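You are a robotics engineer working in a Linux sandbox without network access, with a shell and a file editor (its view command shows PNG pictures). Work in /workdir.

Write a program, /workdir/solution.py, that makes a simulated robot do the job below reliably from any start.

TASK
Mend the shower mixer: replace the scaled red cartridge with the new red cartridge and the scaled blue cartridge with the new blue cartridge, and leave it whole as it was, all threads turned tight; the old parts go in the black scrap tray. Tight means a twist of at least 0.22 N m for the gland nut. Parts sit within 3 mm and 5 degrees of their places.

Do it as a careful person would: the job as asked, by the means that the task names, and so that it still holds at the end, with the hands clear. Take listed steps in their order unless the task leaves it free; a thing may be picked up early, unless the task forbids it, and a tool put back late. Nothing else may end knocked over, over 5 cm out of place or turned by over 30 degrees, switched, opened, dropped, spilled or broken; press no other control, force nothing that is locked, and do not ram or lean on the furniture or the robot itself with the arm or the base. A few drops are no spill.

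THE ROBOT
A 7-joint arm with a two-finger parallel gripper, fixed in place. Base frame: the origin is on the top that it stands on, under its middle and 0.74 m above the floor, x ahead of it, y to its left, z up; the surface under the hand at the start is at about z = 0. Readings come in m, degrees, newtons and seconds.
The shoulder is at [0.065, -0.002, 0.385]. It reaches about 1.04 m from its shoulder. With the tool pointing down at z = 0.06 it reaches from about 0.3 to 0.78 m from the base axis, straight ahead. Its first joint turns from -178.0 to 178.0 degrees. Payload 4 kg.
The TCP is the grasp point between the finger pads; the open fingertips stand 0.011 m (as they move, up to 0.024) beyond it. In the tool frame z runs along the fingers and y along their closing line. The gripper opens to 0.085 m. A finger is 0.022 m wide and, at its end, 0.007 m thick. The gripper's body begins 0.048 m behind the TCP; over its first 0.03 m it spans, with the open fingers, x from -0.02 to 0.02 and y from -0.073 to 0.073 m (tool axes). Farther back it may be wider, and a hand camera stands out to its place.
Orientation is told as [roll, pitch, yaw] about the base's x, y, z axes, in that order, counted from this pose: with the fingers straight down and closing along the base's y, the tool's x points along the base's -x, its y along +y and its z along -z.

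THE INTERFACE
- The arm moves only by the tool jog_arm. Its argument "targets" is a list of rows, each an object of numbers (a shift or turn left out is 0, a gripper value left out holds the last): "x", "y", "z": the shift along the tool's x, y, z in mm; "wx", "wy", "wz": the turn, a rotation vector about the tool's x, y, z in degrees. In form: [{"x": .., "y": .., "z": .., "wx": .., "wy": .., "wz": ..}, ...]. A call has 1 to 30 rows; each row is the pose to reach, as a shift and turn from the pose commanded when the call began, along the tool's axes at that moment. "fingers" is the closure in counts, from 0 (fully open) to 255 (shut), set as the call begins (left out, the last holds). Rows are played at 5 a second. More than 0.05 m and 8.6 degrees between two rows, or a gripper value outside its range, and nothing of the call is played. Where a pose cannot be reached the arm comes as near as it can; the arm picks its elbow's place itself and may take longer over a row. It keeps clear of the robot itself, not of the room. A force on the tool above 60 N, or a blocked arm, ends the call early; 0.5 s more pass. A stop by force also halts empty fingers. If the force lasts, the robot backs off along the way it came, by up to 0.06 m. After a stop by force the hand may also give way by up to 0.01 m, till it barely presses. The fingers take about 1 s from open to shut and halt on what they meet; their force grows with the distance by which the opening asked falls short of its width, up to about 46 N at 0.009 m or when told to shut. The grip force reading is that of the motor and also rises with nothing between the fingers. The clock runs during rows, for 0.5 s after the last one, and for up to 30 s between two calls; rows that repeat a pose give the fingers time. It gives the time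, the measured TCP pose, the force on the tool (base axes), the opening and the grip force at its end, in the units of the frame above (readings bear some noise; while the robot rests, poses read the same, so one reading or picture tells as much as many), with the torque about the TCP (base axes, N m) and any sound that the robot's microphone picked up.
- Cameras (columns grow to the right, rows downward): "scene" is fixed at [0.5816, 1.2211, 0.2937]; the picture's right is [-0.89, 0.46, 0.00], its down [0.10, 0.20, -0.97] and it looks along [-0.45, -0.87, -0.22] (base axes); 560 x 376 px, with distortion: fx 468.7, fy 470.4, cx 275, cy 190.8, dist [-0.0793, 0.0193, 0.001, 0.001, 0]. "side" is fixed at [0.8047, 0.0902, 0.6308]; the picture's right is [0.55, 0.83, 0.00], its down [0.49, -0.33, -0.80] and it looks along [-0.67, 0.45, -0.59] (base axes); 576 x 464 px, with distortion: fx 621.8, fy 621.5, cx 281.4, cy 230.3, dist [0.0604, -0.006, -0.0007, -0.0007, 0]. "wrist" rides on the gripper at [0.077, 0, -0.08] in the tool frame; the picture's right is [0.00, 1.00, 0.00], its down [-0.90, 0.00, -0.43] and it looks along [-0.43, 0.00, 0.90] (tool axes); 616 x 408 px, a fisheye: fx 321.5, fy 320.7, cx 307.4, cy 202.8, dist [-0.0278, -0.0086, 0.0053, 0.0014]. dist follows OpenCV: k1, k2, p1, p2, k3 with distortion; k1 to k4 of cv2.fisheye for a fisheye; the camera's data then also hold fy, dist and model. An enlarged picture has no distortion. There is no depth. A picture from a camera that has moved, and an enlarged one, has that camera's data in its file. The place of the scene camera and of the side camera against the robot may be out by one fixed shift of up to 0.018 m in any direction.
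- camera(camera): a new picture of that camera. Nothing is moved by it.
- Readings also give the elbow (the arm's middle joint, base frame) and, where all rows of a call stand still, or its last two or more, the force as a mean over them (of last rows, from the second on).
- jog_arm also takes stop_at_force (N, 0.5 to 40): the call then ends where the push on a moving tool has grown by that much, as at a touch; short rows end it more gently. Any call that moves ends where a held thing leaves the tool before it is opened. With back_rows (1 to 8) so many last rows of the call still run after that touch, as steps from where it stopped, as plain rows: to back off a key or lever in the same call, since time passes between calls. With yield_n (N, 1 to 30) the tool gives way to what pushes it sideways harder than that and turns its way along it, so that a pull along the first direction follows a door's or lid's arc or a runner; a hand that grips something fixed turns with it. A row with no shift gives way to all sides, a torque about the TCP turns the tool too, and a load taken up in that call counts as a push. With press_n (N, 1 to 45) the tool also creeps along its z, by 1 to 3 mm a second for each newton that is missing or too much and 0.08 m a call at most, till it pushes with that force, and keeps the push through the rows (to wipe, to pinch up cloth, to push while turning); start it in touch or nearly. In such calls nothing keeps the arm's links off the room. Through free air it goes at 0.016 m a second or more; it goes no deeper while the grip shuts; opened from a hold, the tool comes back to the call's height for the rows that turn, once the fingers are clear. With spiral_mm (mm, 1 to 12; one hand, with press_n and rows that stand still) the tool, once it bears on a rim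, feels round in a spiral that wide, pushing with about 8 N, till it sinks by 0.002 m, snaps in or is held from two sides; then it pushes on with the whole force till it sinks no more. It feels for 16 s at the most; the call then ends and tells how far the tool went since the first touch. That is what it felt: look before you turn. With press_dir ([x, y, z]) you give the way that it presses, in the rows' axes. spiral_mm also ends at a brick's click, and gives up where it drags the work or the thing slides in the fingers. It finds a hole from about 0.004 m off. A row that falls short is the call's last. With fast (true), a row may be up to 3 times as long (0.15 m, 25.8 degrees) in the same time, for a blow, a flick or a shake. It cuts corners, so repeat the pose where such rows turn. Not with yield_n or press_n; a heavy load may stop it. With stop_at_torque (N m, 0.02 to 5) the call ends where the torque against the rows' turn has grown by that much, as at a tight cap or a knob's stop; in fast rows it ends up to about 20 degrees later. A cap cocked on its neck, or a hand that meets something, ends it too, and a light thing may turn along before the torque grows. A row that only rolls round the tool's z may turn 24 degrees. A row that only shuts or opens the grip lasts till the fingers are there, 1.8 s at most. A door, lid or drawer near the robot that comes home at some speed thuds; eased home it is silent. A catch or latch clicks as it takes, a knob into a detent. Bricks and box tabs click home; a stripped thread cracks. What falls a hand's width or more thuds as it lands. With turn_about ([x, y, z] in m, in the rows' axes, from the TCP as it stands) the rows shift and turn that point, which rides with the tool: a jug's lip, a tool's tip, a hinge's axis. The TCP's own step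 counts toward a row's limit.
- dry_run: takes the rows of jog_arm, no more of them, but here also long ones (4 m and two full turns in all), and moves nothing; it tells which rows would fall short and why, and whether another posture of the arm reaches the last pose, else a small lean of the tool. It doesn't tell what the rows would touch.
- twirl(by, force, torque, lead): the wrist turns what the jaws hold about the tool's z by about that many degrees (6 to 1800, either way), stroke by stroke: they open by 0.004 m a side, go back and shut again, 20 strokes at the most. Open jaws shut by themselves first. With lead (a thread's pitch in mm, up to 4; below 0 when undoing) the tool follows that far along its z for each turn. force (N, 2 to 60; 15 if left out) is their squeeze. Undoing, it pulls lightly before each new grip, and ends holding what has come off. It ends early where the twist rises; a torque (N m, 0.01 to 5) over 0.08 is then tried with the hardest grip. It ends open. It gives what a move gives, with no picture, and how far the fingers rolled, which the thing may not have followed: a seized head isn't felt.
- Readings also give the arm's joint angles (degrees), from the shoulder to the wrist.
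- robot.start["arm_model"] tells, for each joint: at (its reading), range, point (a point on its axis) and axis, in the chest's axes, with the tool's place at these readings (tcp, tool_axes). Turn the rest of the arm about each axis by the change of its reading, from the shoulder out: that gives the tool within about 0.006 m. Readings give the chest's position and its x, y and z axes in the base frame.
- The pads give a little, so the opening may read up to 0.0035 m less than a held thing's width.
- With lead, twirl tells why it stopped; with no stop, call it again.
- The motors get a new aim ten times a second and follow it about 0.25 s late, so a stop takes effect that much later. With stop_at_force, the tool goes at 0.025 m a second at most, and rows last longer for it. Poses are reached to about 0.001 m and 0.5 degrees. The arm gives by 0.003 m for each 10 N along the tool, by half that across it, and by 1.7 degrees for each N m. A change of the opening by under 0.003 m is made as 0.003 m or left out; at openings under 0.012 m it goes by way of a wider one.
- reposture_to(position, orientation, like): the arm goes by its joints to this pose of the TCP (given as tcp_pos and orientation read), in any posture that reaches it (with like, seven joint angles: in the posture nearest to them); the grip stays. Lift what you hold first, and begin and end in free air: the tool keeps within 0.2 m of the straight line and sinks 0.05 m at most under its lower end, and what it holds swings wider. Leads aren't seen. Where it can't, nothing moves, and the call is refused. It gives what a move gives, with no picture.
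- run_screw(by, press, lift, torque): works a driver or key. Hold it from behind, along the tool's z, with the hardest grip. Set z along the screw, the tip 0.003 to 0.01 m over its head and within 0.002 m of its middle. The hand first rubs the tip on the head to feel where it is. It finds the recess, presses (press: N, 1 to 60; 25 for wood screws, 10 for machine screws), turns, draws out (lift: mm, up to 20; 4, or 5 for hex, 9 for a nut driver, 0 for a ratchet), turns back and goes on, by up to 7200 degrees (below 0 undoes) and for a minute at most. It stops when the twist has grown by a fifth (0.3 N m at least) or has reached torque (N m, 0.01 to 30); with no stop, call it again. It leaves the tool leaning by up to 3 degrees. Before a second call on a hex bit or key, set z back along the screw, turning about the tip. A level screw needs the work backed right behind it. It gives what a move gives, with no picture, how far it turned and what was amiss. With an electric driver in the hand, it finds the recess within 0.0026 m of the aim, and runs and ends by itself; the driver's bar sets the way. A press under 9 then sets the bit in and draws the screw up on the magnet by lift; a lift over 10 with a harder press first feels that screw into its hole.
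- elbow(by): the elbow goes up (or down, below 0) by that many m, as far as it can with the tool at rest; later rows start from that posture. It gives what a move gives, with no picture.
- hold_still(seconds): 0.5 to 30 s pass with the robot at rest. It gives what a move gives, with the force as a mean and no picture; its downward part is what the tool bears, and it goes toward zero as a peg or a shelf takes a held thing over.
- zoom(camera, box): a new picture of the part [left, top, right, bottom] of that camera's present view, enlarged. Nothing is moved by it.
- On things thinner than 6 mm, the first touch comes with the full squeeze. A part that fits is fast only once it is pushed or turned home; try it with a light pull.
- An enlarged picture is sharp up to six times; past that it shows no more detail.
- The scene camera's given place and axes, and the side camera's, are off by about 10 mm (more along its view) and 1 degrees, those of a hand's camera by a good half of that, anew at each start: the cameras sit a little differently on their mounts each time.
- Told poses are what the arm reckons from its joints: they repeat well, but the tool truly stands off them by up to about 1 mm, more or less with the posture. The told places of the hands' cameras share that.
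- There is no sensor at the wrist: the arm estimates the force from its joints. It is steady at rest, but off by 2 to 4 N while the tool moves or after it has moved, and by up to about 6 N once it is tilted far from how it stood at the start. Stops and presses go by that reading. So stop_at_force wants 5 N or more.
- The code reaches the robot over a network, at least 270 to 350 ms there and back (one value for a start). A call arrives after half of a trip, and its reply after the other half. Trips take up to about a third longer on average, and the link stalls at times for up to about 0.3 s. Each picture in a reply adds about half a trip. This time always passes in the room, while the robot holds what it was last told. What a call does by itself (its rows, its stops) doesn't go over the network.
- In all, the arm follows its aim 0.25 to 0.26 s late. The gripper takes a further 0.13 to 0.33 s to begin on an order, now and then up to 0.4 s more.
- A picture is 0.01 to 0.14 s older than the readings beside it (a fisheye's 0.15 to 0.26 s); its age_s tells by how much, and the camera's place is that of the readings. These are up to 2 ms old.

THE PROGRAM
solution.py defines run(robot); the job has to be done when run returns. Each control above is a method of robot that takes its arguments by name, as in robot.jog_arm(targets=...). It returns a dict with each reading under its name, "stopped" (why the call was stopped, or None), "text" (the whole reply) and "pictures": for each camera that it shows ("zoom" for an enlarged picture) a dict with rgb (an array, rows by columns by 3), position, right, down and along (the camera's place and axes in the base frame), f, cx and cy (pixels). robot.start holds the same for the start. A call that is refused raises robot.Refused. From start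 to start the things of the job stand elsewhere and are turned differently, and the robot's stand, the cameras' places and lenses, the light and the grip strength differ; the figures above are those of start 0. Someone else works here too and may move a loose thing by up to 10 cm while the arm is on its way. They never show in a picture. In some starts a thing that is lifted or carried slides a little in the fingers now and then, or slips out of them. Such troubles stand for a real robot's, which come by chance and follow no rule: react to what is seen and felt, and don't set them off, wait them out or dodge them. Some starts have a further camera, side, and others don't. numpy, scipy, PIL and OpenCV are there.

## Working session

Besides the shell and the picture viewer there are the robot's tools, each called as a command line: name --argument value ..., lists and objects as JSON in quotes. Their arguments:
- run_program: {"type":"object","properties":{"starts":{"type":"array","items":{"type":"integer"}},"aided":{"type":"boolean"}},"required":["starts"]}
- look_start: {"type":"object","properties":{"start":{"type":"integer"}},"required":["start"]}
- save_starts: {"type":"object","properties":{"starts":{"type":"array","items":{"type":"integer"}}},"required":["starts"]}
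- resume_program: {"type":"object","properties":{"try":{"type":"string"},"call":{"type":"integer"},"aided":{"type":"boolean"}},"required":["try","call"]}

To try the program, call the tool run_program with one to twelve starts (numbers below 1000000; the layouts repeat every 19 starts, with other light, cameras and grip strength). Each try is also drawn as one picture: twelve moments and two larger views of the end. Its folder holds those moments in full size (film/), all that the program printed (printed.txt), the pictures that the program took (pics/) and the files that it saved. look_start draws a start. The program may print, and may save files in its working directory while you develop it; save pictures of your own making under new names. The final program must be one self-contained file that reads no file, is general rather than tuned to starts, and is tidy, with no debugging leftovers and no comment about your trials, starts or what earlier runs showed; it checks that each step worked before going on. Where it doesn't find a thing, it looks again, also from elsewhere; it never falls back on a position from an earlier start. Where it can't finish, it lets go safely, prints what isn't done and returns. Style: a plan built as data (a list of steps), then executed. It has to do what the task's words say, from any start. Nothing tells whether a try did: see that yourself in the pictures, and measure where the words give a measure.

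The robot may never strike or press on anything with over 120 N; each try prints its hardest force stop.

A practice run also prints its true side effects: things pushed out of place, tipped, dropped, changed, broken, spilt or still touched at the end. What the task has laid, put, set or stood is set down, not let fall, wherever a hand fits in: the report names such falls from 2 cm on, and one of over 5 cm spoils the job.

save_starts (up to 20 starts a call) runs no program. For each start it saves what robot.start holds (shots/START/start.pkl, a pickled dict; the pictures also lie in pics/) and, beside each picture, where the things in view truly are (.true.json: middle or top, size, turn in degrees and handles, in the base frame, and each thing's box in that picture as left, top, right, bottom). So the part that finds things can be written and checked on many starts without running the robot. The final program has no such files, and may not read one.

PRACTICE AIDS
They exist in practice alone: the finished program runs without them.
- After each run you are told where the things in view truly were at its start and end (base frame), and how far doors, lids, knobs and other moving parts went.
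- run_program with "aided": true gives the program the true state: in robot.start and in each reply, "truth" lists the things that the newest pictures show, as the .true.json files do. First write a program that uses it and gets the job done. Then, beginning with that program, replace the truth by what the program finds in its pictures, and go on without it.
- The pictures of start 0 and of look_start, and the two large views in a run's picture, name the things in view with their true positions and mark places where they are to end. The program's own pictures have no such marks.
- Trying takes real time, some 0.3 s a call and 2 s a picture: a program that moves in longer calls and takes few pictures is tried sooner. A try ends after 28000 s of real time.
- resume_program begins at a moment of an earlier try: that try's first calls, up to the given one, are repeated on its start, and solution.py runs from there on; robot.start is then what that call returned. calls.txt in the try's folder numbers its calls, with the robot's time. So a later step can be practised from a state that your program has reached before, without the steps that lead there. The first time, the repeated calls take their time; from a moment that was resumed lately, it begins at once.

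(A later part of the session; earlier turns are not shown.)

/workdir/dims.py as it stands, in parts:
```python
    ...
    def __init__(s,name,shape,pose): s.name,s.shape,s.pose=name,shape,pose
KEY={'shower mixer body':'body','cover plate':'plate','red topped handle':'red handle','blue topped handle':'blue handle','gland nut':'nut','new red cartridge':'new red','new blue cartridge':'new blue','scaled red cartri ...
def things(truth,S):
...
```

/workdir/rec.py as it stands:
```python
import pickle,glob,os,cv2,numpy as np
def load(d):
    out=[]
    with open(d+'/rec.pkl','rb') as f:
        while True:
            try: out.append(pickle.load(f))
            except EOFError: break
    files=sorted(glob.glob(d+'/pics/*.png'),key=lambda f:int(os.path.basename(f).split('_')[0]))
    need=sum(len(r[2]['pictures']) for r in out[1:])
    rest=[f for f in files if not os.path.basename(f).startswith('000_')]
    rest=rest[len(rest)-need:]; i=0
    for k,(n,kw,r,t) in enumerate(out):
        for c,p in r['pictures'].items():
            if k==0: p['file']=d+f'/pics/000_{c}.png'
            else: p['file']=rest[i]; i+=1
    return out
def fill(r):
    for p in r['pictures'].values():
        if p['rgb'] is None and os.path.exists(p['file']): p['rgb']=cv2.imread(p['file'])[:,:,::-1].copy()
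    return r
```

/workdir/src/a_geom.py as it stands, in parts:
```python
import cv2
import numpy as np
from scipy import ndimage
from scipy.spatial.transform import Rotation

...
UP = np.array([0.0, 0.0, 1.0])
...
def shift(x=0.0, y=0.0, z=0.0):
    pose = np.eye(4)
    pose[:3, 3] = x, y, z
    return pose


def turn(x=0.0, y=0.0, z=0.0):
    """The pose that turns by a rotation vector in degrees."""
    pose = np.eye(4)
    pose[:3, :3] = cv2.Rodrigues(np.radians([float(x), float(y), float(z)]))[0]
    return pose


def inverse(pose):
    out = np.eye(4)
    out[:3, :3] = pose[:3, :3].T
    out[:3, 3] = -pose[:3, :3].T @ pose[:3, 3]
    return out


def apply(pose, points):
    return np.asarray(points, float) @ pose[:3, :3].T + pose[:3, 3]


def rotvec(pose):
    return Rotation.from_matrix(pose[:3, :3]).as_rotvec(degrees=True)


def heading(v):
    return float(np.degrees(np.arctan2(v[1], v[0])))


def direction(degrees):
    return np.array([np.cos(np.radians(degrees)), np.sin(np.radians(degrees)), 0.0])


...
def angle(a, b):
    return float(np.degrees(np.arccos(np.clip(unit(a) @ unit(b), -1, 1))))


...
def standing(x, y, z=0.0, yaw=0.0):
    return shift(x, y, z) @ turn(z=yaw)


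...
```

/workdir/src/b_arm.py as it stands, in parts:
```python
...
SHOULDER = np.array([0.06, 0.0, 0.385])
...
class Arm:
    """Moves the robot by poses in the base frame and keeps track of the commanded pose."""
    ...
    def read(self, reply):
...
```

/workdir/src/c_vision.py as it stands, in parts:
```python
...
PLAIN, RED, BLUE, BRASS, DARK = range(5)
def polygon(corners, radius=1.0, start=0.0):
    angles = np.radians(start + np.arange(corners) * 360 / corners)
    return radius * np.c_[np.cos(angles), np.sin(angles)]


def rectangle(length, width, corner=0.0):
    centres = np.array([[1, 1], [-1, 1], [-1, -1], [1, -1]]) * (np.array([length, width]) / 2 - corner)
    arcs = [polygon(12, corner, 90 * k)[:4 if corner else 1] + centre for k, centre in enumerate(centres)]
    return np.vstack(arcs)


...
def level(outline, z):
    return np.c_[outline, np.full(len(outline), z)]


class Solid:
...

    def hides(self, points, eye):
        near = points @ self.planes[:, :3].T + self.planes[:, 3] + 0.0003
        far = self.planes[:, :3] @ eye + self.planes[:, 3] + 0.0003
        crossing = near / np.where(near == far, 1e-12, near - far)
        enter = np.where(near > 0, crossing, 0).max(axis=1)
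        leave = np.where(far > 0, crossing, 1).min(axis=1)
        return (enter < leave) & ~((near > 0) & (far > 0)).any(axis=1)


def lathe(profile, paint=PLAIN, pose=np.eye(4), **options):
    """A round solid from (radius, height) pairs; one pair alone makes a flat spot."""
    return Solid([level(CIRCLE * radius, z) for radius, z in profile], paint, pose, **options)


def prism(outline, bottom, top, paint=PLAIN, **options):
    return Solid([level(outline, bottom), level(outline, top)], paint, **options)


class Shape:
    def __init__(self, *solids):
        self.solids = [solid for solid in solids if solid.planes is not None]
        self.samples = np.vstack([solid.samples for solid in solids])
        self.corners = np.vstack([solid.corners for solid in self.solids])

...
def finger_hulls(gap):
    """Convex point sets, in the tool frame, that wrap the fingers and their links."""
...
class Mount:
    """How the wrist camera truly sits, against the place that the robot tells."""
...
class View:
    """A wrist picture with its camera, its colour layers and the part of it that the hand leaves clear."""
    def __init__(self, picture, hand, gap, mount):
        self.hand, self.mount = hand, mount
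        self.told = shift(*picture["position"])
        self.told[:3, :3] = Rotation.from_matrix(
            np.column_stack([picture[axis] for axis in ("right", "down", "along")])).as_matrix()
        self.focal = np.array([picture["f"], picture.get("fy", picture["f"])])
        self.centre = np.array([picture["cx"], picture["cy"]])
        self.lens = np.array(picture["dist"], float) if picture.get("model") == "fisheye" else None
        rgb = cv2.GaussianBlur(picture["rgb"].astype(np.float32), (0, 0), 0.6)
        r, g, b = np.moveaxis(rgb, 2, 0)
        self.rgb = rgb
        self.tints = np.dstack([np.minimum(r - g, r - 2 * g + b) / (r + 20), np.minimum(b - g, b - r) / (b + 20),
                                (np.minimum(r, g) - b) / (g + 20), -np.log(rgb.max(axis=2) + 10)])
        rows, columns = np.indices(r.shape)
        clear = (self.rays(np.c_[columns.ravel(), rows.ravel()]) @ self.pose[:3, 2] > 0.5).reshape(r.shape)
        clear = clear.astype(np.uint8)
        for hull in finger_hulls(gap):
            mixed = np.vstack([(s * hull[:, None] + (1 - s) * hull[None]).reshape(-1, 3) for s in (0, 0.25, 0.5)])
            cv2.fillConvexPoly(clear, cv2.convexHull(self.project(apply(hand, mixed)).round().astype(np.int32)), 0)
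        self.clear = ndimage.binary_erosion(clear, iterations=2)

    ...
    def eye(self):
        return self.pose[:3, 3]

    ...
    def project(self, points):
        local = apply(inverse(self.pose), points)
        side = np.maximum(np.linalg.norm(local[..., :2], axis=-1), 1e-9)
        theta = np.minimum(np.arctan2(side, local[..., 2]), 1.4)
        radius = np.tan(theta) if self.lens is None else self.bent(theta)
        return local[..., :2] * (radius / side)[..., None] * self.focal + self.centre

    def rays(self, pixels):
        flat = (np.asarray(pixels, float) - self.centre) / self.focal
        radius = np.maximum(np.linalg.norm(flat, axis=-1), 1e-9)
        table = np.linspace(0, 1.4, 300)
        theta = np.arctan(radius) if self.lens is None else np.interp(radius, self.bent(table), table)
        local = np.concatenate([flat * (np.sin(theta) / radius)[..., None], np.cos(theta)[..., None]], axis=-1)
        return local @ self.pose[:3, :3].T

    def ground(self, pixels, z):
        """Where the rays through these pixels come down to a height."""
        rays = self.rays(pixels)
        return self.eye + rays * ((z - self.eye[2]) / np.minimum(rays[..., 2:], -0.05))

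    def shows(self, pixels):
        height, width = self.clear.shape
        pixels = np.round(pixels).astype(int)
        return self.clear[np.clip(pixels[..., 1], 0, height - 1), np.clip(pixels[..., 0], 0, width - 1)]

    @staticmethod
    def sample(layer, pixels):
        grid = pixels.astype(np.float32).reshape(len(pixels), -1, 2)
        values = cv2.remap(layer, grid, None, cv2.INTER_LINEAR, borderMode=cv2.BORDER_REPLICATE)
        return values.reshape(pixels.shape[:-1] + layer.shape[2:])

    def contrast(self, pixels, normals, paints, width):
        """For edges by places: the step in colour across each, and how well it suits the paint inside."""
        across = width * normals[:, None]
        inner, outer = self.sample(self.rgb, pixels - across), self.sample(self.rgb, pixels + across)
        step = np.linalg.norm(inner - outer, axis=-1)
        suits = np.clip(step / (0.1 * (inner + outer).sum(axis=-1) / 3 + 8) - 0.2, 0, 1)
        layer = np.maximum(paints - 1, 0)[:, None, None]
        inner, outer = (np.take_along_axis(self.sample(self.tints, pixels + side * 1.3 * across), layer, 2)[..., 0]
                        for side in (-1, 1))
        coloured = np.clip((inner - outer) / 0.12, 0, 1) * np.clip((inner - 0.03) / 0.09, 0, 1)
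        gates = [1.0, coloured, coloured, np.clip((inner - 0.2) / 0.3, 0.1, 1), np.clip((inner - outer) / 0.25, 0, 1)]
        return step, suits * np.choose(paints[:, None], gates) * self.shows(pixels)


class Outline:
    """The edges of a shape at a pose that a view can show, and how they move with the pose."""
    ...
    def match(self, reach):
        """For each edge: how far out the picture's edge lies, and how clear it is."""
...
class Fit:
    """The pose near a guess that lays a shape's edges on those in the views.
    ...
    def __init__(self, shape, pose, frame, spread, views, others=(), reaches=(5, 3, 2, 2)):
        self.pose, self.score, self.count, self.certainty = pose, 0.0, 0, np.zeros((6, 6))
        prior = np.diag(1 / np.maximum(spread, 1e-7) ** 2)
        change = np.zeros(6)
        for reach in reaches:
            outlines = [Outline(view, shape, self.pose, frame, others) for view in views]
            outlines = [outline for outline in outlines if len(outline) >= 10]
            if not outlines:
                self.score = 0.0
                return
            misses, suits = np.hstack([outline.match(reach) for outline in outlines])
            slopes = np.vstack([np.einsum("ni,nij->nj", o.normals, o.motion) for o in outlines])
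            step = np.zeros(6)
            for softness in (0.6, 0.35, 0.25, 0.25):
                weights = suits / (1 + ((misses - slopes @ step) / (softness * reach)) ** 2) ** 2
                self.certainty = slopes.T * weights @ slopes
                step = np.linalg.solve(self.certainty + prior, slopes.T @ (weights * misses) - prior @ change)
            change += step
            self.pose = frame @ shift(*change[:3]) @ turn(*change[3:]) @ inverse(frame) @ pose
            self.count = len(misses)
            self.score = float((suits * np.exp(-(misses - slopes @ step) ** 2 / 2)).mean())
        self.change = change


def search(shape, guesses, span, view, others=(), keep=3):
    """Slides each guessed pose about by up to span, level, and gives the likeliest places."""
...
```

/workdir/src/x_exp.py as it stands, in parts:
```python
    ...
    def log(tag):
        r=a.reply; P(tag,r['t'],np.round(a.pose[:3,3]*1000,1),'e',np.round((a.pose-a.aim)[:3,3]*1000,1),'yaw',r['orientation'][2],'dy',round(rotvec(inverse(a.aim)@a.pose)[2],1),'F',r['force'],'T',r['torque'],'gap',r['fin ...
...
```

View /workdir/tmp/m.png

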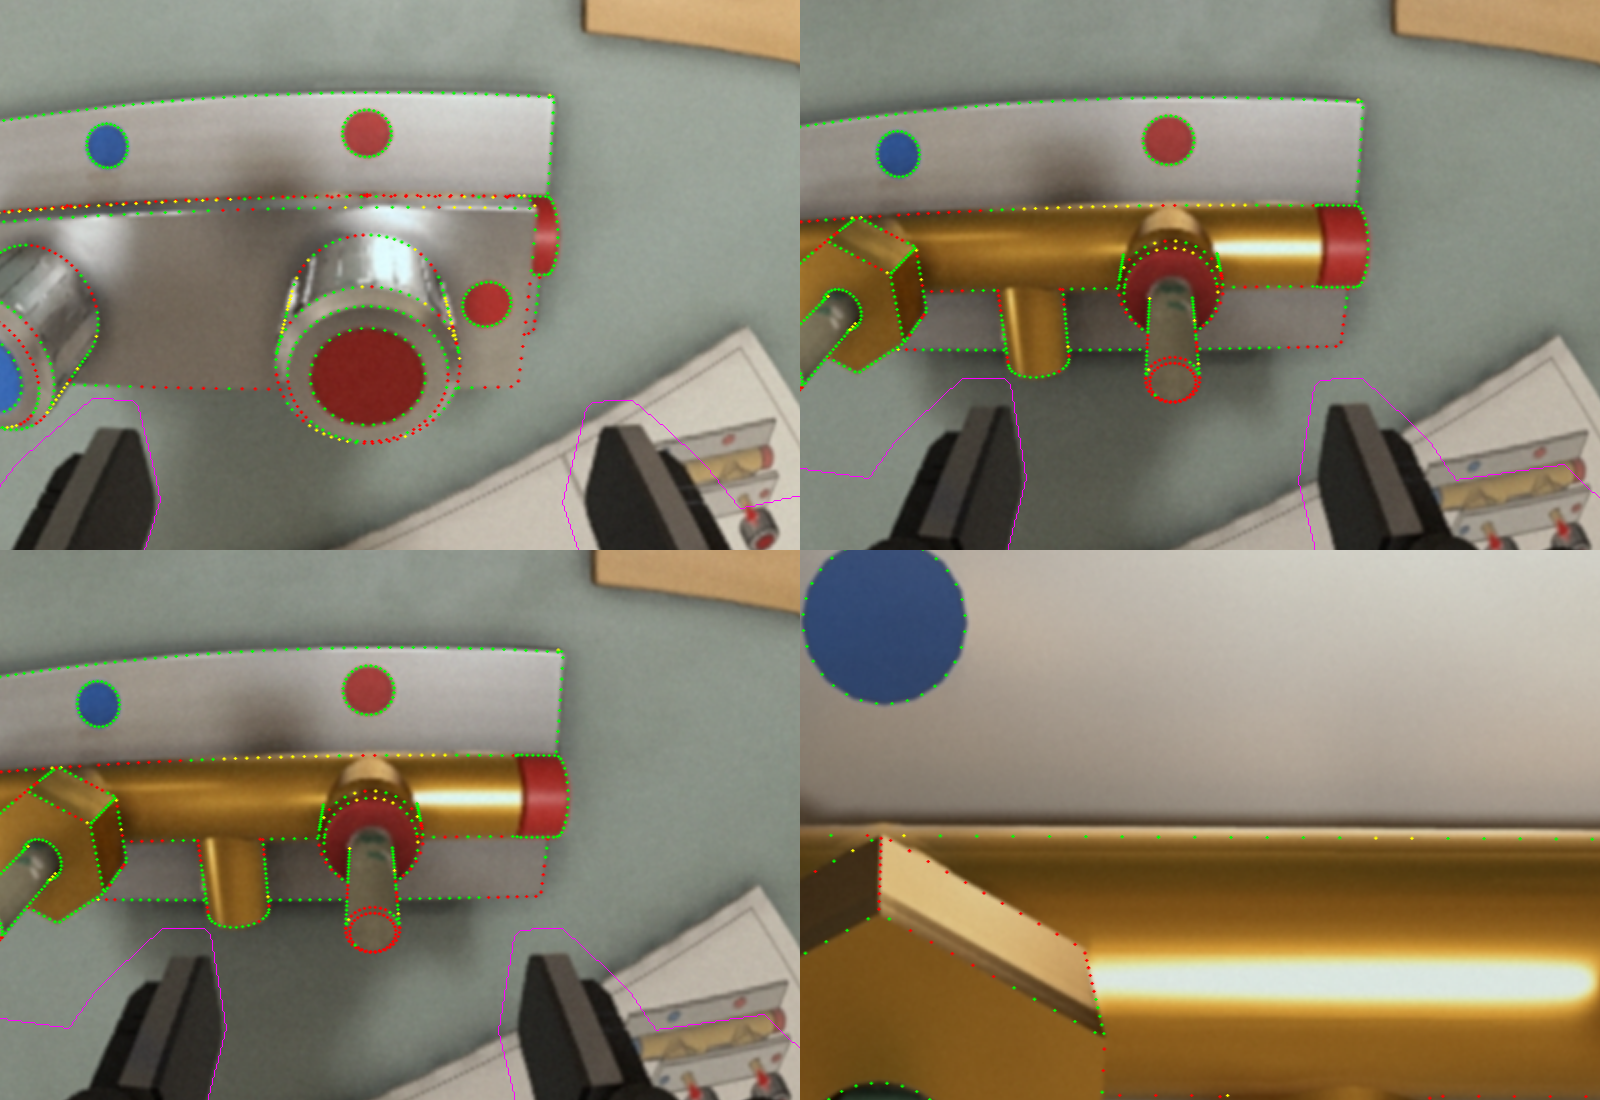

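```bash
cd /workdir; python3 - <<'E'
s=open('src/c_vision.py').read()
s=s.replace('''    def hides(self, points, eye):
        near =''','''    def moved(self, pose):
        other = copy.copy(self)
        other.corners = apply(pose, self.corners)
        other.samples = self.samples.copy()
        other.samples[:, :15] = (self.samples[:, :15].reshape(-1, 3) @ pose[:3, :3].T).reshape(-1, 15)
        other.samples[:, :3] += pose[:3, 3]
        other.planes = None if self.planes is None else self.planes @ inverse(pose)
        return other

    def hides(self, points, eye):
        near =''')
s=s.replace('''        self.solids = [solid for solid in solids if solid.planes is not None]
''','''        self.pieces = solids
        self.solids = [solid for solid in solids if solid.planes is not None]
''')
s=s.replace('''        self.hand, self.mount = hand, mount
''','''        self.hand, self.gap, self.mount = hand, gap, mount
''')
s=s.replace('''        rows, columns = np.indices(r.shape)
        clear = (self.rays(np.c_[columns.ravel(), rows.ravel()]) @ self.pose[:3, 2] > 0.5).reshape(r.shape)
        clear = clear.astype(np.uint8)
        for hull in finger_hulls(gap):
            mixed = np.vstack([(s * hull[:, None] + (1 - s) * hull[None]).reshape(-1, 3) for s in (0, 0.25, 0.5)])
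            cv2.fillConvexPoly(clear, cv2.convexHull(self.project(apply(hand, mixed)).round().astype(np.int32)), 0)
''','''        self.grain = float(np.median(np.linalg.norm(rgb[:, 2:] - rgb[:, :-2], axis=2)))
        self.mask_hand()

    def mask_hand(self):
        pixels = np.dstack(np.indices(self.rgb.shape[:2])[::-1])
        clear = (self.rays(pixels) @ self.pose[:3, 2] > 0.5).astype(np.uint8)
        for hull in finger_hulls(self.gap):
            mixed = np.vstack([(s * hull[:, None] + (1 - s) * hull[None]).reshape(-1, 3) for s in (0, 0.25, 0.5)])
            cover = cv2.convexHull(self.project(apply(self.hand, mixed)).round().astype(np.int32))
            cv2.fillConvexPoly(clear, cover, 0)
''')
s=s.replace("suits = np.clip(step / (0.1 * (inner + outer).sum(axis=-1) / 3 + 8) - 0.2, 0, 1)","suits = np.clip((step - 1.5 * self.grain) / (0.015 * (inner + outer).sum(axis=-1) + 4), 0, 1)")
s=s.replace('''    @staticmethod
    def sample(layer''','''    def blobs(self, mask):
        """The middle and the solid angle of each patch of a mask."""
        _, _, stats, middles = cv2.connectedComponentsWithStats((mask & self.clear).astype(np.uint8))
        return [(middle, area / self.focal.prod()) for middle, area in zip(middles[1:], stats[1:, 4]) if area >= 8]

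    @staticmethod
    def sample(layer''')
open('src/c_vision.py','w').write(s)
s=open('src/a_geom.py').read()
s=s.replace("import cv2\nimport numpy as np\nfrom scipy import ndimage\n","import copy\n\nimport cv2\nimport numpy as np\nfrom scipy import ndimage\nfrom scipy.optimize import least_squares\n")
s=s.replace('''def heading(v):''','''def twist(six):
    """The pose for a shift in m and a turn in degrees."""
    return shift(*six[:3]) @ turn(*six[3:])


def untwist(pose):
    return np.r_[pose[:3, 3], rotvec(pose)]


def heading(v):''')
open('src/a_geom.py','w').write(s)
s=open('src/c_vision.py').read()
s=s.replace("frame @ shift(*change[:3]) @ turn(*change[3:]) @ inverse(frame) @ pose","frame @ twist(change) @ inverse(frame) @ pose").replace("        self.change = change\n","")
open('src/c_vision.py','w').write(s)
E
cat > src/d_things.py <<'E'
# ---------------------------------------------------------------- the things of the job

SIDES = {"red": (RED, -0.05), "blue": (BLUE, 0.05)}
STEM_TOP, BOARD_TOP, TRAY_FLOOR = 0.11, 0.008, 0.004


class Thing:
    """Its frame has the origin under its middle and z along its axis; pose is None until it is found.

    marks: (paint, place, area) of patches to find it by; a pair of a red and a blue one gives its direction.
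    rests: the ways in which it can lie on a level top, upright first.
    symmetry: the turn about its axis that leaves it looking the same, 0 for a round thing."""

    marks, rests, symmetry = (), (np.eye(4),), 0
    fitted = scrapped = False

    def __init__(self, name, *solids):
        self.name, self.shape, self.pose = name, Shape(*solids), None

    @property
    def place(self):
        return self.pose[:3, 3]

    @property
    def upright(self):
        return self.pose[2, 2] > 0.95


class Part(Thing):
    """A thing that goes on the mixer.

    seat: its pose on the mixer.  width: what the fingers close on.
    hold: the height above its foot of the TCP in the usual grip from above.
    spots: heights along its axis at which the pads may take it when it does not stand upright."""

    seat = width = hold = spots = None


class Body(Thing):
    symmetry = 360

    def __init__(self):
        solids = [prism(rectangle(0.2383, 0.0986), 0, 0.008, spacing=0.004, rims=[1]),
                  lathe([(0.0142, -0.1016), (0.0142, 0.1016)], BRASS, shift(z=0.024) @ turn(y=90),
                        spacing=0.004, rims=[]),
                  lathe([(0.0117, 0), (0.0117, 0.045)], BRASS, shift(z=0.024) @ turn(x=-90), rims=[1])]
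        for paint, x in SIDES.values():
            solids += [lathe([(0.0089, 0.009)], paint, shift(x, -0.0341)),
                       lathe([(0.0145, 0.1016), (0.0145, 0.1156)], paint, shift(z=0.024) @ turn(y=90 * np.sign(x))),
                       lathe([(0.0152, 0.024), (0.0152, 0.06)], BRASS, shift(x), rims=[1])]
        super().__init__("mixer", *solids)


class Tray(Thing):
    marks, symmetry = [(DARK, (0, 0, 0.016), 0.015)], 180

    def __init__(self):
        super().__init__("scrap tray", prism(rectangle(0.13, 0.11, 0.012), 0, 0.028, DARK, spacing=0.004))


class Handle(Part):
    width, hold, spots = 0.042, 0.027, (0.016,)
    rests = (np.eye(4), shift(z=0.021) @ turn(y=90), shift(z=0.036) @ turn(y=180))

    def __init__(self, side):
        paint, x = SIDES[side]
        super().__init__(side + " handle", lathe([(0.021, 0), (0.021, 0.033), (0.018, 0.036)]),
                         lathe([(0.0129, 0.0362)], paint))
        self.marks = [(paint, (0, 0, 0.036), 0.0005), (PLAIN, (0, 0, 0.018), 0.002)]
        self.seat = shift(x, 0, 0.083)


class Plate(Part):
    width, hold, spots, symmetry, seat = 0.056, 0.017, (), 360, shift(z=0.071)
    marks = [(RED, (-0.083, 0, 0.01), 0.00015), (BLUE, (0.083, 0, 0.01), 0.00015)]

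    def __init__(self):
        super().__init__("cover plate", prism(rectangle(0.19, 0.0558), 0, 0.01, spacing=0.004),
                         *[lathe([(0.0069, 0.0105)], paint, shift(1.66 * x)) for paint, x in SIDES.values()],
                         *[lathe([(0.0073, 0.01)], PLAIN, shift(x)) for _, x in SIDES.values()])


class Nut(Part):
    width, hold, spots, symmetry = 0.039, 0.025, (0.011,), 60
    marks = [(BRASS, (0, 0, 0.011), 0.0016)]
    rests = (np.eye(4), shift(z=0.0195) @ turn(y=90), shift(z=0.022) @ turn(y=180))

    def __init__(self, side):
        super().__init__(side + " gland nut", prism(polygon(6, 0.0225, 30), 0, 0.022, BRASS),
                         lathe([(0.007, 0.022)]), lathe([(0.0157, 0)], PLAIN, turn(x=180)))
        self.seat = shift(SIDES[side][1], 0, 0.049)


class Cartridge(Part):
    width, hold, spots = 0.012, 0.062, (0.047, 0.053)
    rests = (np.eye(4), shift(z=0.0173) @ turn(y=99.5))

    def __init__(self, age, side):
        paint, x = SIDES[side]
        metal = BRASS if age == "new" else PLAIN
        super().__init__(f"{age} {side} cartridge", lathe([(0.01, 0), (0.01, 0.02)], metal, rims=[0]),
                         lathe([(0.0134, 0.0205), (0.0134, 0.0248)], paint),
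                         lathe([(0.006, 0.025), (0.006, 0.069), (0.0052, 0.07)], metal, rims=[1, 2]))
        self.marks = [(paint, (0, 0, 0.023), 0.0003)]
        self.seat = shift(x, 0, 0.04)


MIXER_MARKS = [[(RED, (-x, y, z), area), (BLUE, (x, y, z), area)] for x, y, z, area in (
    (0.05, 0, 0.119, 0.0005), (0.083, 0, 0.081, 0.00015), (0.05, -0.034, 0.009, 0.00025), (0.109, 0, 0.028, 0.0004))]


E
cat > src/e_scene.py <<'E'
# ---------------------------------------------------------------- what the camera has seen

CELL, CORNER, CELLS = 0.005, np.array([-0.35, -0.55]), (300, 340)
ON_A_TOP = np.array([0.01, 0.01, 0.0007, 0.1, 0.1, 6])


def cell_of(points):
    index = np.clip(((points[..., :2] - CORNER) / CELL).astype(int), 0, np.array(CELLS) - 1)
    return index[..., 0], index[..., 1]


def chroma(rgb):
    return np.log((rgb[..., [0, 2]] + 4) / (rgb[..., [1]] + 4))


class Scene:
    """Where the things are and where the table is bare, from the wrist camera's pictures."""

    def __init__(self):
        self.mount = Mount()
        self.mixer, self.tray = Body(), Tray()
        self.parts = [Plate()]
        for side in SIDES:
            self.parts += [Handle(side), Nut(side), Cartridge("scaled", side), Cartridge("new", side)]
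        for part in self.parts:
            part.fitted = not part.name.startswith("new")
        self.cells = level(CORNER + CELL * (np.indices(CELLS).reshape(2, -1).T + 0.5), 0)
        self.bare, self.paper, self.other = (np.zeros(CELLS, bool) for _ in range(3))
        self.table_colour = None

    def part(self, name):
        return next(part for part in self.parts if part.name == name)

    def known(self, *but):
        return [thing for thing in [self.mixer, self.tray] + self.parts if thing.pose is not None and thing not in but]

    def in_front(self, thing):
        """The things that may hide a thing; those on the mixer count as the mixer's own."""
        return [other for other in self.known(thing, self.tray) if not (thing is self.mixer and other.fitted)]

    def on_mixer(self, part):
        return part.seat if part.pose is None else inverse(self.mixer.pose) @ part.pose

    def shape_of(self, thing):
        if thing is not self.mixer:
            return thing.shape
        return Shape(*thing.shape.pieces, *[piece.moved(self.on_mixer(part))
                                            for part in self.parts if part.fitted for piece in part.shape.pieces])

    def put(self, thing, pose):
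        if thing is self.mixer:
            for part in self.parts:
                if part.fitted:
                    part.pose = pose @ self.on_mixer(part)
        elif thing is self.tray:
            for part in self.parts:
                if part.scrapped:
                    part.pose = pose @ inverse(thing.pose) @ part.pose
        thing.pose = pose

    def refine(self, thing, pose, views, spread=ON_A_TOP, **options):
        spread = spread * [1, 1, 1, 1, 1, bool(thing.symmetry) or pose[2, 2] < 0.9]
        middle = apply(pose, thing.shape.corners.mean(axis=0))
        return Fit(self.shape_of(thing), pose, shift(*middle), spread, views, self.in_front(thing), **options)

    def track(self, thing, view, span=0.012):
        """The best fit of a thing close to where it was."""
        turns = (0, -3, 3) if thing.symmetry or not thing.upright else (0,)
        pose = self.levelled(thing, thing.pose)
        guesses = [shift(*thing.place) @ turn(z=by) @ shift(*-thing.place) @ pose for by in turns]
        poses = search(self.shape_of(thing), guesses, span, view, self.in_front(thing), keep=2)
        return max((self.refine(thing, guess, [view]) for guess in poses + [pose]), key=lambda fit: fit.score)

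    @staticmethod
    def levelled(thing, pose):
        """The nearest pose in which the thing rests on a level top."""
        rest = min(thing.rests, key=lambda rest: abs(rest[2, 2] - pose[2, 2]))
        yaw = heading(pose[:3, 1]) - 90 if abs(rest[2, 2]) > 0.9 else heading(pose[:3, 2])
        top = min((0, TRAY_FLOOR, BOARD_TOP), key=lambda z: abs(z + rest[2, 3] - pose[2, 3]))
        return standing(pose[0, 3], pose[1, 3], top, yaw) @ rest

    def patches(self, view, paint):
        if paint == PLAIN:
            mask = ndimage.binary_opening(~self.table_like(view.rgb), iterations=2)
        elif paint == DARK:
            mask = ndimage.binary_fill_holes(view.rgb.max(axis=2) < 0.6 * self.table_colour.max())
            mask = ndimage.binary_opening(mask & (mask ^ self.table_like(view.rgb) | ~self.table_like(view.rgb)))
        else:
            mask = view.tints[..., paint - 1] > {RED: 0.18, BLUE: 0.12, BRASS: 0.5}[paint]
        return view.blobs(mask)

    def sightings(self, thing, view, mark, z):
        """Places at a height where the view shows a patch like the mark that no known thing accounts for."""
        places = []
        for pixel, size in self.patches(view, mark[0]):
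            place = view.ground(pixel, z)
            area = size * np.sum((place - view.eye) ** 2)
            if 0.2 < area / mark[2] < 2.5 and 0.2 < np.linalg.norm(place[:2] - SHOULDER[:2]) < 1.0:
                below = np.array([view.ground(pixel, 0)])
                if not any(other.shape.hides(other.pose, below, view.eye)[0] for other in self.in_front(thing)):
                    places.append(place)
        return places

    def guesses(self, thing, view):
        """Groups of poses that the coloured patches of a view suggest."""
        if thing.symmetry == 360:
            for marks in MIXER_MARKS if thing is self.mixer else [thing.marks]:
                reds, blues = (self.sightings(thing, view, mark, mark[1][2]) for mark in marks)
                x, y, _ = marks[1][1]
                for red, blue in ((red, blue) for red in reds for blue in blues):
                    if abs(np.linalg.norm(blue - red) / (2 * x) - 1) < 0.12:
                        yield [standing(*(red + blue)[:2] / 2, 0, heading(blue - red) + by) @ shift(y=-y)
                               for by in (0, -2, 2)]
            return
        for mark, rest in ((mark, rest) for mark in thing.marks for rest in thing.rests):
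            point = apply(rest, mark[1])
            yaws = range(0, 360, 10) if abs(rest[2, 2]) < 0.9 else range(0, max(thing.symmetry, 1), 6)
            for place in self.sightings(thing, view, mark, point[2] + BOARD_TOP / 2):
                for top in (0,) if thing is self.tray else (0, BOARD_TOP):
                    x, y, _ = view.ground(view.project(place), top + point[2])
                    yield [standing(x, y, top, yaw) @ shift(-point[0], -point[1]) @ rest for yaw in yaws]

    def discover(self, thing, views, together=True):
        """The best fit of a thing anywhere in the views, or None."""
        shape, others, fits = self.shape_of(thing), self.in_front(thing), []
        for view in views:
            for guesses in self.guesses(thing, view):
                for pose in search(shape, guesses, 0.015 if thing is self.tray else 0.007, view, others, keep=1):
                    fit = self.refine(thing, pose, [view])
                    if together and len(views) > 1 and fit.score > 0.3:
                        fit = self.refine(thing, fit.pose, views)
                    fits.append(fit)
        return max(fits, key=lambda fit: fit.score * min(1, fit.count / 100) ** 0.5, default=None)

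    def calibrate(self, views):
        """Finds the camera's true seat on the hand from views of the mixer; gives the misfit in sigmas."""
        shape, rough, seen = self.shape_of(self.mixer), self.mixer.pose, []
        slack = np.diag(np.array([0.0004] * 3 + [0.1] * 3) ** 2)
        for view in views:
            for pose in search(shape, [rough @ turn(z=by) for by in (0, -2, 2)], 0.02, view, keep=1):
                fit = Fit(shape, pose, pose, np.array([0.01] * 3 + [1, 1, 3]), [view], reaches=(8, 6, 4, 3, 2, 2))
                if fit.score > 0.4 and fit.count > 300:
                    scatter = np.linalg.inv(fit.certainty + 1e-6 * np.eye(6)) * 4 + slack
                    seen.append((view, inverse(view.pose) @ fit.pose, np.linalg.cholesky(np.linalg.inv(scatter)).T))
        if len(seen) < 3:
            return np.inf

        def mixer(p):
            return standing(rough[0, 3] + p[6], rough[1, 3] + p[7], p[8], heading(rough[:3, 0]) + p[9])

        def misfit(p):
            parts = [weight @ untwist(inverse(mixer(p)) @ view.told @ twist(p[:6]) @ pose) for view, pose, weight in seen]
            return np.r_[np.hstack(parts), p[:3] / 0.01, p[3:6] / 1.0, p[8] / 0.0005]

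        best = least_squares(misfit, np.zeros(10), x_scale=[1e-3] * 3 + [0.3] * 3 + [1e-3] * 3 + [0.3], loss="soft_l1")
        self.mount.error = twist(best.x[:6])
        self.put(self.mixer, mixer(best.x))
        for view in views:
            view.mask_hand()
        return float(np.sqrt(np.mean(best.fun ** 2)))

    def open_ground(self, view, cells):
        """The colours of the cells in a view, and which of them it shows."""
        pixels = view.project(cells)
        shown = view.shows(pixels)
        for thing in self.known():
            shown[shown] = ~thing.shape.hides(thing.pose, cells[shown], view.eye)
        pixels = np.clip(pixels.round().astype(int), 0, np.array(view.clear.shape[::-1]) - 1)
        return cv2.GaussianBlur(view.rgb, (0, 0), 1.5)[pixels[:, 1], pixels[:, 0]], shown

    def learn_table(self, views):
        ring = self.cells[np.linalg.norm(self.cells - self.mixer.place, axis=1) < 0.15]
        self.table_colour = np.median(np.vstack([colours[shown] for colours, shown in
                                                 (self.open_ground(view, ring) for view in views)]), axis=0)

    def table_like(self, rgb):
        tint = chroma(rgb) - chroma(self.table_colour)
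        light = rgb[..., 1] / self.table_colour[1]
        return (tint[..., 0] < 0.05) & (np.abs(tint) < 0.09).all(axis=-1) & (light > 0.35)

    def map_ground(self, view):
        colours, shown = self.open_ground(view, self.cells)
        tint = chroma(colours) - chroma(self.table_colour)
        bare = self.table_like(colours)
        paper = ~bare & (np.abs(tint - [0.13, 0]) < 0.1).all(axis=1) & (colours[:, 1] > 0.8 * self.table_colour[1])
        paper = ndimage.binary_closing((paper & shown).reshape(CELLS), iterations=6)
        shown = shown.reshape(CELLS)
        self.bare |= ndimage.binary_opening(bare.reshape(CELLS) & shown, iterations=2)
        self.paper |= paper
        self.other |= ndimage.binary_opening(shown & ~paper, iterations=3)

    def tall(self):
        """The cells under what may be the standing leaflet."""
        return ndimage.binary_opening(self.paper & ~self.other & ~self.bare, iterations=3)


E
cat > dev.py <<'E'
import numpy as np,time,glob,sys
exec(''.join(open(f).read() for f in sorted(glob.glob('src/[a-h]_*.py'))),globals())
import rec
def views(run,mount):
    R=rec.load(run); a=Arm.__new__(Arm); out=[]; truth=[]
    for n,kw,r,t in R:
        if 'tcp_pos' in r: a.read(r)
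        for c,p in r['pictures'].items():
            if c in('wrist','zoom'):
                rec.fill(r); v=View(p,a.pose.copy(),a.gap,mount); v.file=p['file']
                if c=='wrist': truth=r.get('truth',[])
                v.truth=truth; v.zoom=c=='zoom'; out.append(v)
    return out
def draw(v,items,scale=2,fits=()):
    im=cv2.resize(v.rgb[:,:,::-1].astype(np.uint8),None,fx=scale,fy=scale,interpolation=cv2.INTER_CUBIC)
    cs,_=cv2.findContours(v.clear.astype(np.uint8),cv2.RETR_LIST,cv2.CHAIN_APPROX_NONE)
    cv2.drawContours(im,[(c*scale).astype(np.int32) for c in cs],-1,(255,0,255),1)
    for t in items:
        o=Outline(v,t.shape,t.pose,t.pose,[x for x in items if x is not t and not isinstance(x,Tray)])
        if len(o)==0: continue
        m,s=o.match(2)
        for p,mm,ss in zip(o.pixels,m,s):
            q=(p+.5)*scale-.5
            cv2.circle(im,(int(q[0]*16),int(q[1]*16)),12,(0,255,0) if ss>.5 and abs(mm)<1 else (0,255,255) if ss>.5 else (0,0,255),-1,cv2.LINE_AA,4)
    return im
def groundmap(sc):
    im=np.zeros(CELLS+(3,),np.uint8); im[sc.other]=(60,60,60); im[sc.paper&~sc.other]=(160,160,160); im[sc.bare]=(60,160,60); im[sc.tall()]=(255,255,255)
    for t in sc.known():
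        for s in t.shape.solids:
            i,j=cell_of(apply(t.pose,s.corners)); cv2.fillConvexPoly(im,cv2.convexHull(np.c_[j,i].astype(np.int32)),(0,140,255))
    return im[::-1,::-1].copy()
def tr(truth,name):
    for t in truth:
        if name in t['name']: return t
def fmt(p): return f"{np.round(p[:3,3]*1000,1)} yaw {heading(p[:3,0] if p[2,2]>.9 else p[:3,2]):.1f} tilt {angle(p[:3,2],UP):.1f}"
E
cat > t3.py <<'E'
from dev import *
maps=[]
for s in (0,1,2,4,8):
    sc=Scene(); V=views(f'runs/008_start{s}',sc.mount); T=sum((v.truth for v in V),[]); t0=time.time()
    sv=V[1:4]; cal=[v for v in V[4:10] if not v.zoom]; hov=V[10:]
    f=sc.discover(sc.mixer,sv,False); print('==',s,'grain',round(sv[0].grain,1),'mixer',round(f.score,2),f.count,fmt(f.pose),tr(T,'shower')['centre'],tr(T,'shower')['yaw'],round(time.time()-t0,1))
    sc.put(sc.mixer,f.pose)
    for k in range(2):
        m=sc.calibrate(sv+cal); print('  cal',round(m,2),np.round(untwist(sc.mount.error)*[1e3,1e3,1e3,1,1,1],2),fmt(sc.mixer.pose),round(time.time()-t0,1))
    for v in V: v.mask_hand()
    for v in cal+hov:
        f=sc.track(sc.mixer,v); print('    track',round(f.score,2),f.count,np.round(untwist(inverse(sc.mixer.pose)@f.pose)*[1e3,1e3,1e3,1,1,1],2))
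    sc.learn_table(sv+cal); print('  table',sc.table_colour)
    for t,n in ((sc.tray,'black scrap'),(sc.part('new red cartridge'),'new red'),(sc.part('new blue cartridge'),'new blue')):
        t0=time.time(); f=sc.discover(t,sv+cal); q=tr(T,n)
        print('  ',n,f and (round(f.score,2),f.count,fmt(f.pose)),q.get('centre') or q['top'],q['yaw'],round(time.time()-t0,1))
        if f:
            sc.put(t,f.pose); print('      hover',[(round(g.score,2),g.count,fmt(g.pose)) for g in (sc.track(t,v) for v in hov) if g.count>60][:2])
    for v in sv+cal: sc.map_ground(v)
    maps.append(groundmap(sc))
cv2.imwrite('tmp/m.png',np.hstack(maps))
E
time python3 t3.py
```

```text
== 0 grain 2.4 mixer 0.7 602 [202.  538.8   0.6] yaw 113.2 tilt 0.1 [0.2, 0.532, 0.03] 113.0 6.5
  cal 0.61 [ 0.73  2.13  7.48 -0.47 -0.27  0.02] [1.994e+02 5.328e+02 3.000e-01] yaw 112.9 tilt 0.0 8.2
  cal 0.62 [ 0.74  2.1   7.49 -0.47 -0.27  0.02] [1.994e+02 5.328e+02 3.000e-01] yaw 112.9 tilt 0.0 10.0
    track 0.8 773 [-0.    0.28  0.25  0.09 -0.14  0.04]
    track 0.84 772 [-0.32  0.1  -0.08  0.04 -0.02 -0.02]
    track 0.77 752 [-0.29 -0.05 -0.02 -0.09 -0.11 -0.05]
    track 0.86 58 [-1.19  0.4  -0.28  0.    0.    0.2 ]
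    track 0.78 167 [-0.89  0.42 -0.48  0.01 -0.    0.65]
    track 0.78 162 [-0.19  0.57 -0.17 -0.   -0.01 -0.32]
  table [129.49796 137.24846 128.21802]
   black scrap (0.73, 624, '[ 2.68e+02  7.60e+02 -7.00e-01] yaw 109.3 tilt 0.0') [0.269, 0.758, 0.004] 109.0 7.8
      hover [(0.9, 120, '[2.680e+02 7.589e+02 1.000e-01] yaw 109.5 tilt 0.0')]
   new red (0.61, 79, '[292.2 159.2   7.9] yaw -0.0 tilt 0.0') [0.293, 0.158, 0.043] -48.0 18.4
      hover [(0.6, 150, '[293.2 158.7   8. ] yaw 0.0 tilt 0.0')]
   new blue (0.69, 281, '[273.7 276.8   7.5] yaw 0.0 tilt 0.0') [0.274, 0.277, 0.043] 155.0 11.5
      hover [(0.63, 159, '[274.  277.2   7.7] yaw -0.0 tilt 0.0'), (0.57, 152, '[274.6 276.3   7.9] yaw -0.0 tilt 0.0')]
== 1 grain 4.3 mixer 0.66 943 [542.5 473.1   1.1] yaw 87.0 tilt 0.0 [0.556, 0.469, 0.03] 87.0 3.6
  cal 2.52 [ 1.18 -5.9   9.94  0.31 -0.35  0.78] [556.9 469.5  -0. ] yaw 86.4 tilt 0.0 5.9
  cal 0.49 [ 0.14 -5.49 10.75  0.36 -0.28  0.74] [5.564e+02 4.695e+02 3.000e-01] yaw 86.4 tilt 0.0 8.1
    track 0.79 777 [-0.05  0.07 -0.17  0.   -0.01  0.01]
    track 0.83 778 [-0.21  0.29  0.31  0.08 -0.02 -0.06]
    track 0.76 780 [-0.04 -0.07  0.09 -0.04 -0.   -0.01]
    track 0.96 33 [-0.26 -1.22 -0.26  0.   -0.   -0.07]
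    track 0.0 0 [ 0.    0.   -0.26  0.    0.    0.  ]
    track 0.97 67 [-1.28  0.8  -0.27  0.01 -0.   -0.09]
  table [144.75597 149.19966 139.79132]
   black scrap (0.67, 688, '[463.4 717.1  -1.8] yaw 76.7 tilt 0.0') [0.464, 0.715, 0.004] 77.0 5.9
      hover []
   new red (0.62, 558, '[461.1 177.1   8.1] yaw -0.0 tilt 0.0') [0.462, 0.176, 0.043] 105.0 17.7
      hover []
   new blue (0.61, 453, '[393.6 213.8   8.1] yaw 0.0 tilt 0.0') [0.394, 0.213, 0.043] -71.0 14.2
      hover []
== 2 grain 2.4 mixer 0.76 688 [4.657e+02 4.535e+02 3.000e-01] yaw -148.7 tilt 0.1 [0.461, 0.45, 0.03] -149.0 4.0
  cal 0.47 [ 1.04  3.1   2.01 -0.3  -0.43 -0.28] [4.609e+02 4.506e+02 2.000e-01] yaw -148.5 tilt 0.0 6.3
  cal 0.47 [ 1.07  3.11  2.01 -0.29 -0.44 -0.29] [4.609e+02 4.506e+02 2.000e-01] yaw -148.5 tilt 0.0 8.3
    track 0.77 769 [ 0.09 -0.18  0.01 -0.09  0.    0.1 ]
    track 0.81 753 [ 0.19  0.04 -0.05 -0.02 -0.03 -0.1 ]
    track 0.85 765 [ 0.31  0.15  0.12  0.07 -0.03 -0.08]
    track 0.0 0 [ 0.    0.   -0.16  0.    0.    0.  ]
    track 0.83 159 [ 0.19 -1.05  0.13 -0.01  0.02 -0.38]
    track 0.81 466 [-0.39  0.64 -0.37  0.    0.04 -0.03]
  table [135.41634 139.94711 130.16965]
   black scrap (0.68, 375, '[228.5 408.8  -0.9] yaw 27.8 tilt 0.0') [0.228, 0.408, 0.004] -152.0 4.0
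      hover []
   new red (0.61, 734, '[780.9 446.    8.2] yaw 0.0 tilt 0.0') [0.781, 0.445, 0.043] -24.0 10.5
      hover []
   new blue (0.62, 985, '[682.8 376.7   8.6] yaw 0.0 tilt 0.0') [0.683, 0.376, 0.043] 147.0 9.6
      hover []
== 4 grain 2.7 mixer 0.71 663 [585.7 111.5  -1. ] yaw -176.7 tilt 0.1 [0.588, 0.11, 0.03] -177.0 2.4
  cal 0.49 [-1.81 -0.63 -5.07  0.11  0.1  -0.02] [5.877e+02 1.101e+02 1.000e-01] yaw -176.8 tilt 0.0 4.6
  cal 0.48 [-1.82 -0.63 -5.08  0.11  0.1  -0.02] [5.877e+02 1.101e+02 1.000e-01] yaw -176.8 tilt 0.0 6.8
    track 0.7 830 [ 0.09 -0.1   0.13 -0.1  -0.01  0.11]
    track 0.77 785 [ 0.1   0.03  0.15 -0.03 -0.03 -0.09]
    track 0.85 769 [ 0.12  0.16  0.25  0.03  0.   -0.08]
    track 0.0 0 [ 0.    0.   -0.07  0.    0.    0.  ]
    track 0.64 84 [ 2.63  1.69 -0.15  0.   -0.    1.97]
    track 0.8 551 [-0.52  0.15 -0.16  0.02  0.03  0.12]
  table [152.35403 164.6388  152.49931]
   black scrap (0.72, 370, '[377.9 215.6  -1.1] yaw 145.4 tilt 0.0') [0.378, 0.215, 0.004] 145.0 5.9
      hover []
   new red (0.64, 747, '[887.6 -33.    8. ] yaw -0.0 tilt 0.0') [0.888, -0.033, 0.043] -58.0 17.8
      hover []
   new blue (0.59, 885, '[841.5  11.3   8. ] yaw -0.0 tilt 0.0') [0.841, 0.011, 0.043] -120.0 21.9
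      hover []
== 8 grain 2.6 mixer 0.78 677 [609.6  13.2  -1.2] yaw 122.9 tilt 0.1 [0.614, 0.018, 0.03] 123.0 3.3
  cal 0.63 [-3.07 -1.76 -5.63  0.45 -0.37 -0.02] [6.14e+02 1.84e+01 3.00e-01] yaw 122.9 tilt 0.0 5.5
  cal 0.63 [-3.08 -1.74 -5.65  0.45 -0.37 -0.02] [6.14e+02 1.84e+01 3.00e-01] yaw 122.9 tilt 0.0 7.8
    track 0.74 780 [ 0.41  0.13 -0.75 -0.1  -0.05  0.18]
    track 0.84 754 [ 0.2   0.11  0.58 -0.03 -0.03 -0.08]
    track 0.78 784 [-0.2   0.32 -0.04 -0.    0.11 -0.03]
    track 0.0 0 [ 0.    0.   -0.29  0.    0.    0.  ]
    track 0.88 31 [-0.83 -0.25 -0.3  -0.    0.   -0.38]
    track 0.81 573 [-0.32  0.1  -0.05 -0.03  0.07 -0.  ]
  table [137.12222 149.76358 135.68808]
   black scrap (0.71, 360, '[464.4 205.2  -0.9] yaw 118.1 tilt 0.0') [0.465, 0.205, 0.004] 118.0 4.9
      hover []
   new red (0.66, 792, '[ 869.8 -189.8    9. ] yaw 0.0 tilt 0.0') [0.869, -0.191, 0.043] -154.0 18.6
      hover []
   new blue (0.52, 830, '[ 849.9 -119.4    8.9] yaw -0.0 tilt 0.0') [0.85, -0.12, 0.043] -124.0 13.2
      hover []
real	4m4.768s
user	4m2.660s
sys	0m0.710s
```

View /workdir/tmp/m.png

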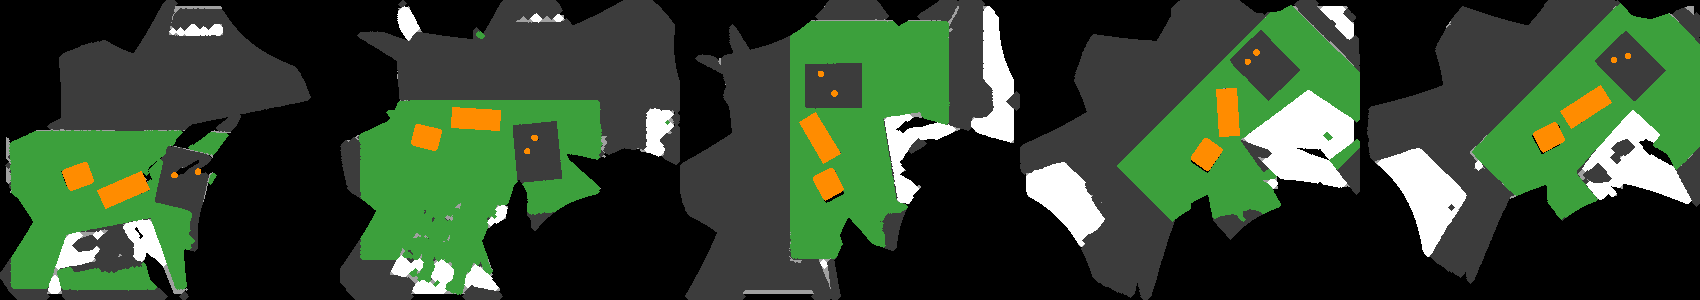

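```bash
cd /workdir; cat > t4.py <<'E'
from dev import *
ims=[]
for s in (1,0,8):
    sc=Scene(); V=views(f'runs/008_start{s}',sc.mount); T=sum((v.truth for v in V),[]); q=tr(T,'shower')
    sc.put(sc.mixer,standing(*q['centre'][:2],0,q['yaw'])); sc.learn_table(V[1:4]); print(len(V),[v.file[-13:] for v in V])
    for v in ([V[2],V[3],V[-2]] if s==1 else [V[3]] if s==0 else [V[1],V[-2]]):
        rgb=cv2.GaussianBlur(v.rgb,(0,0),1.5); t=chroma(rgb)-chroma(sc.table_colour)
        a=v.rgb[:,:,::-1].astype(np.uint8); b=cv2.applyColorMap(np.clip(t[...,0]/.3*255+85,0,255).astype(np.uint8),cv2.COLORMAP_JET); c=cv2.applyColorMap(np.clip(t[...,1]/.3*255+128,0,255).astype(np.uint8),cv2.COLORMAP_JET)
        ims.append(cv2.resize(np.vstack([a,b,c]),None,fx=.5,fy=.5,interpolation=cv2.INTER_AREA))
cv2.imwrite('tmp/m.png',np.hstack(ims))
E
python3 t4.py
```

```text
10 ['000_wrist.png', '005_wrist.png', '007_wrist.png', '010_wrist.png', '014_wrist.png', '016_wrist.png', '019_wrist.png', '021_wrist.png', '024_wrist.png', '026_wrist.png']
13 ['000_wrist.png', '005_wrist.png', '007_wrist.png', '010_wrist.png', '014_wrist.png', '/015_zoom.png', '017_wrist.png', '/018_zoom.png', '021_wrist.png', '/022_zoom.png', '025_wrist.png', '027_wrist.png', '030_wrist.png']
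10 ['000_wrist.png', '005_wrist.png', '007_wrist.png', '010_wrist.png', '014_wrist.png', '016_wrist.png', '019_wrist.png', '021_wrist.png', '024_wrist.png', '026_wrist.png']
```

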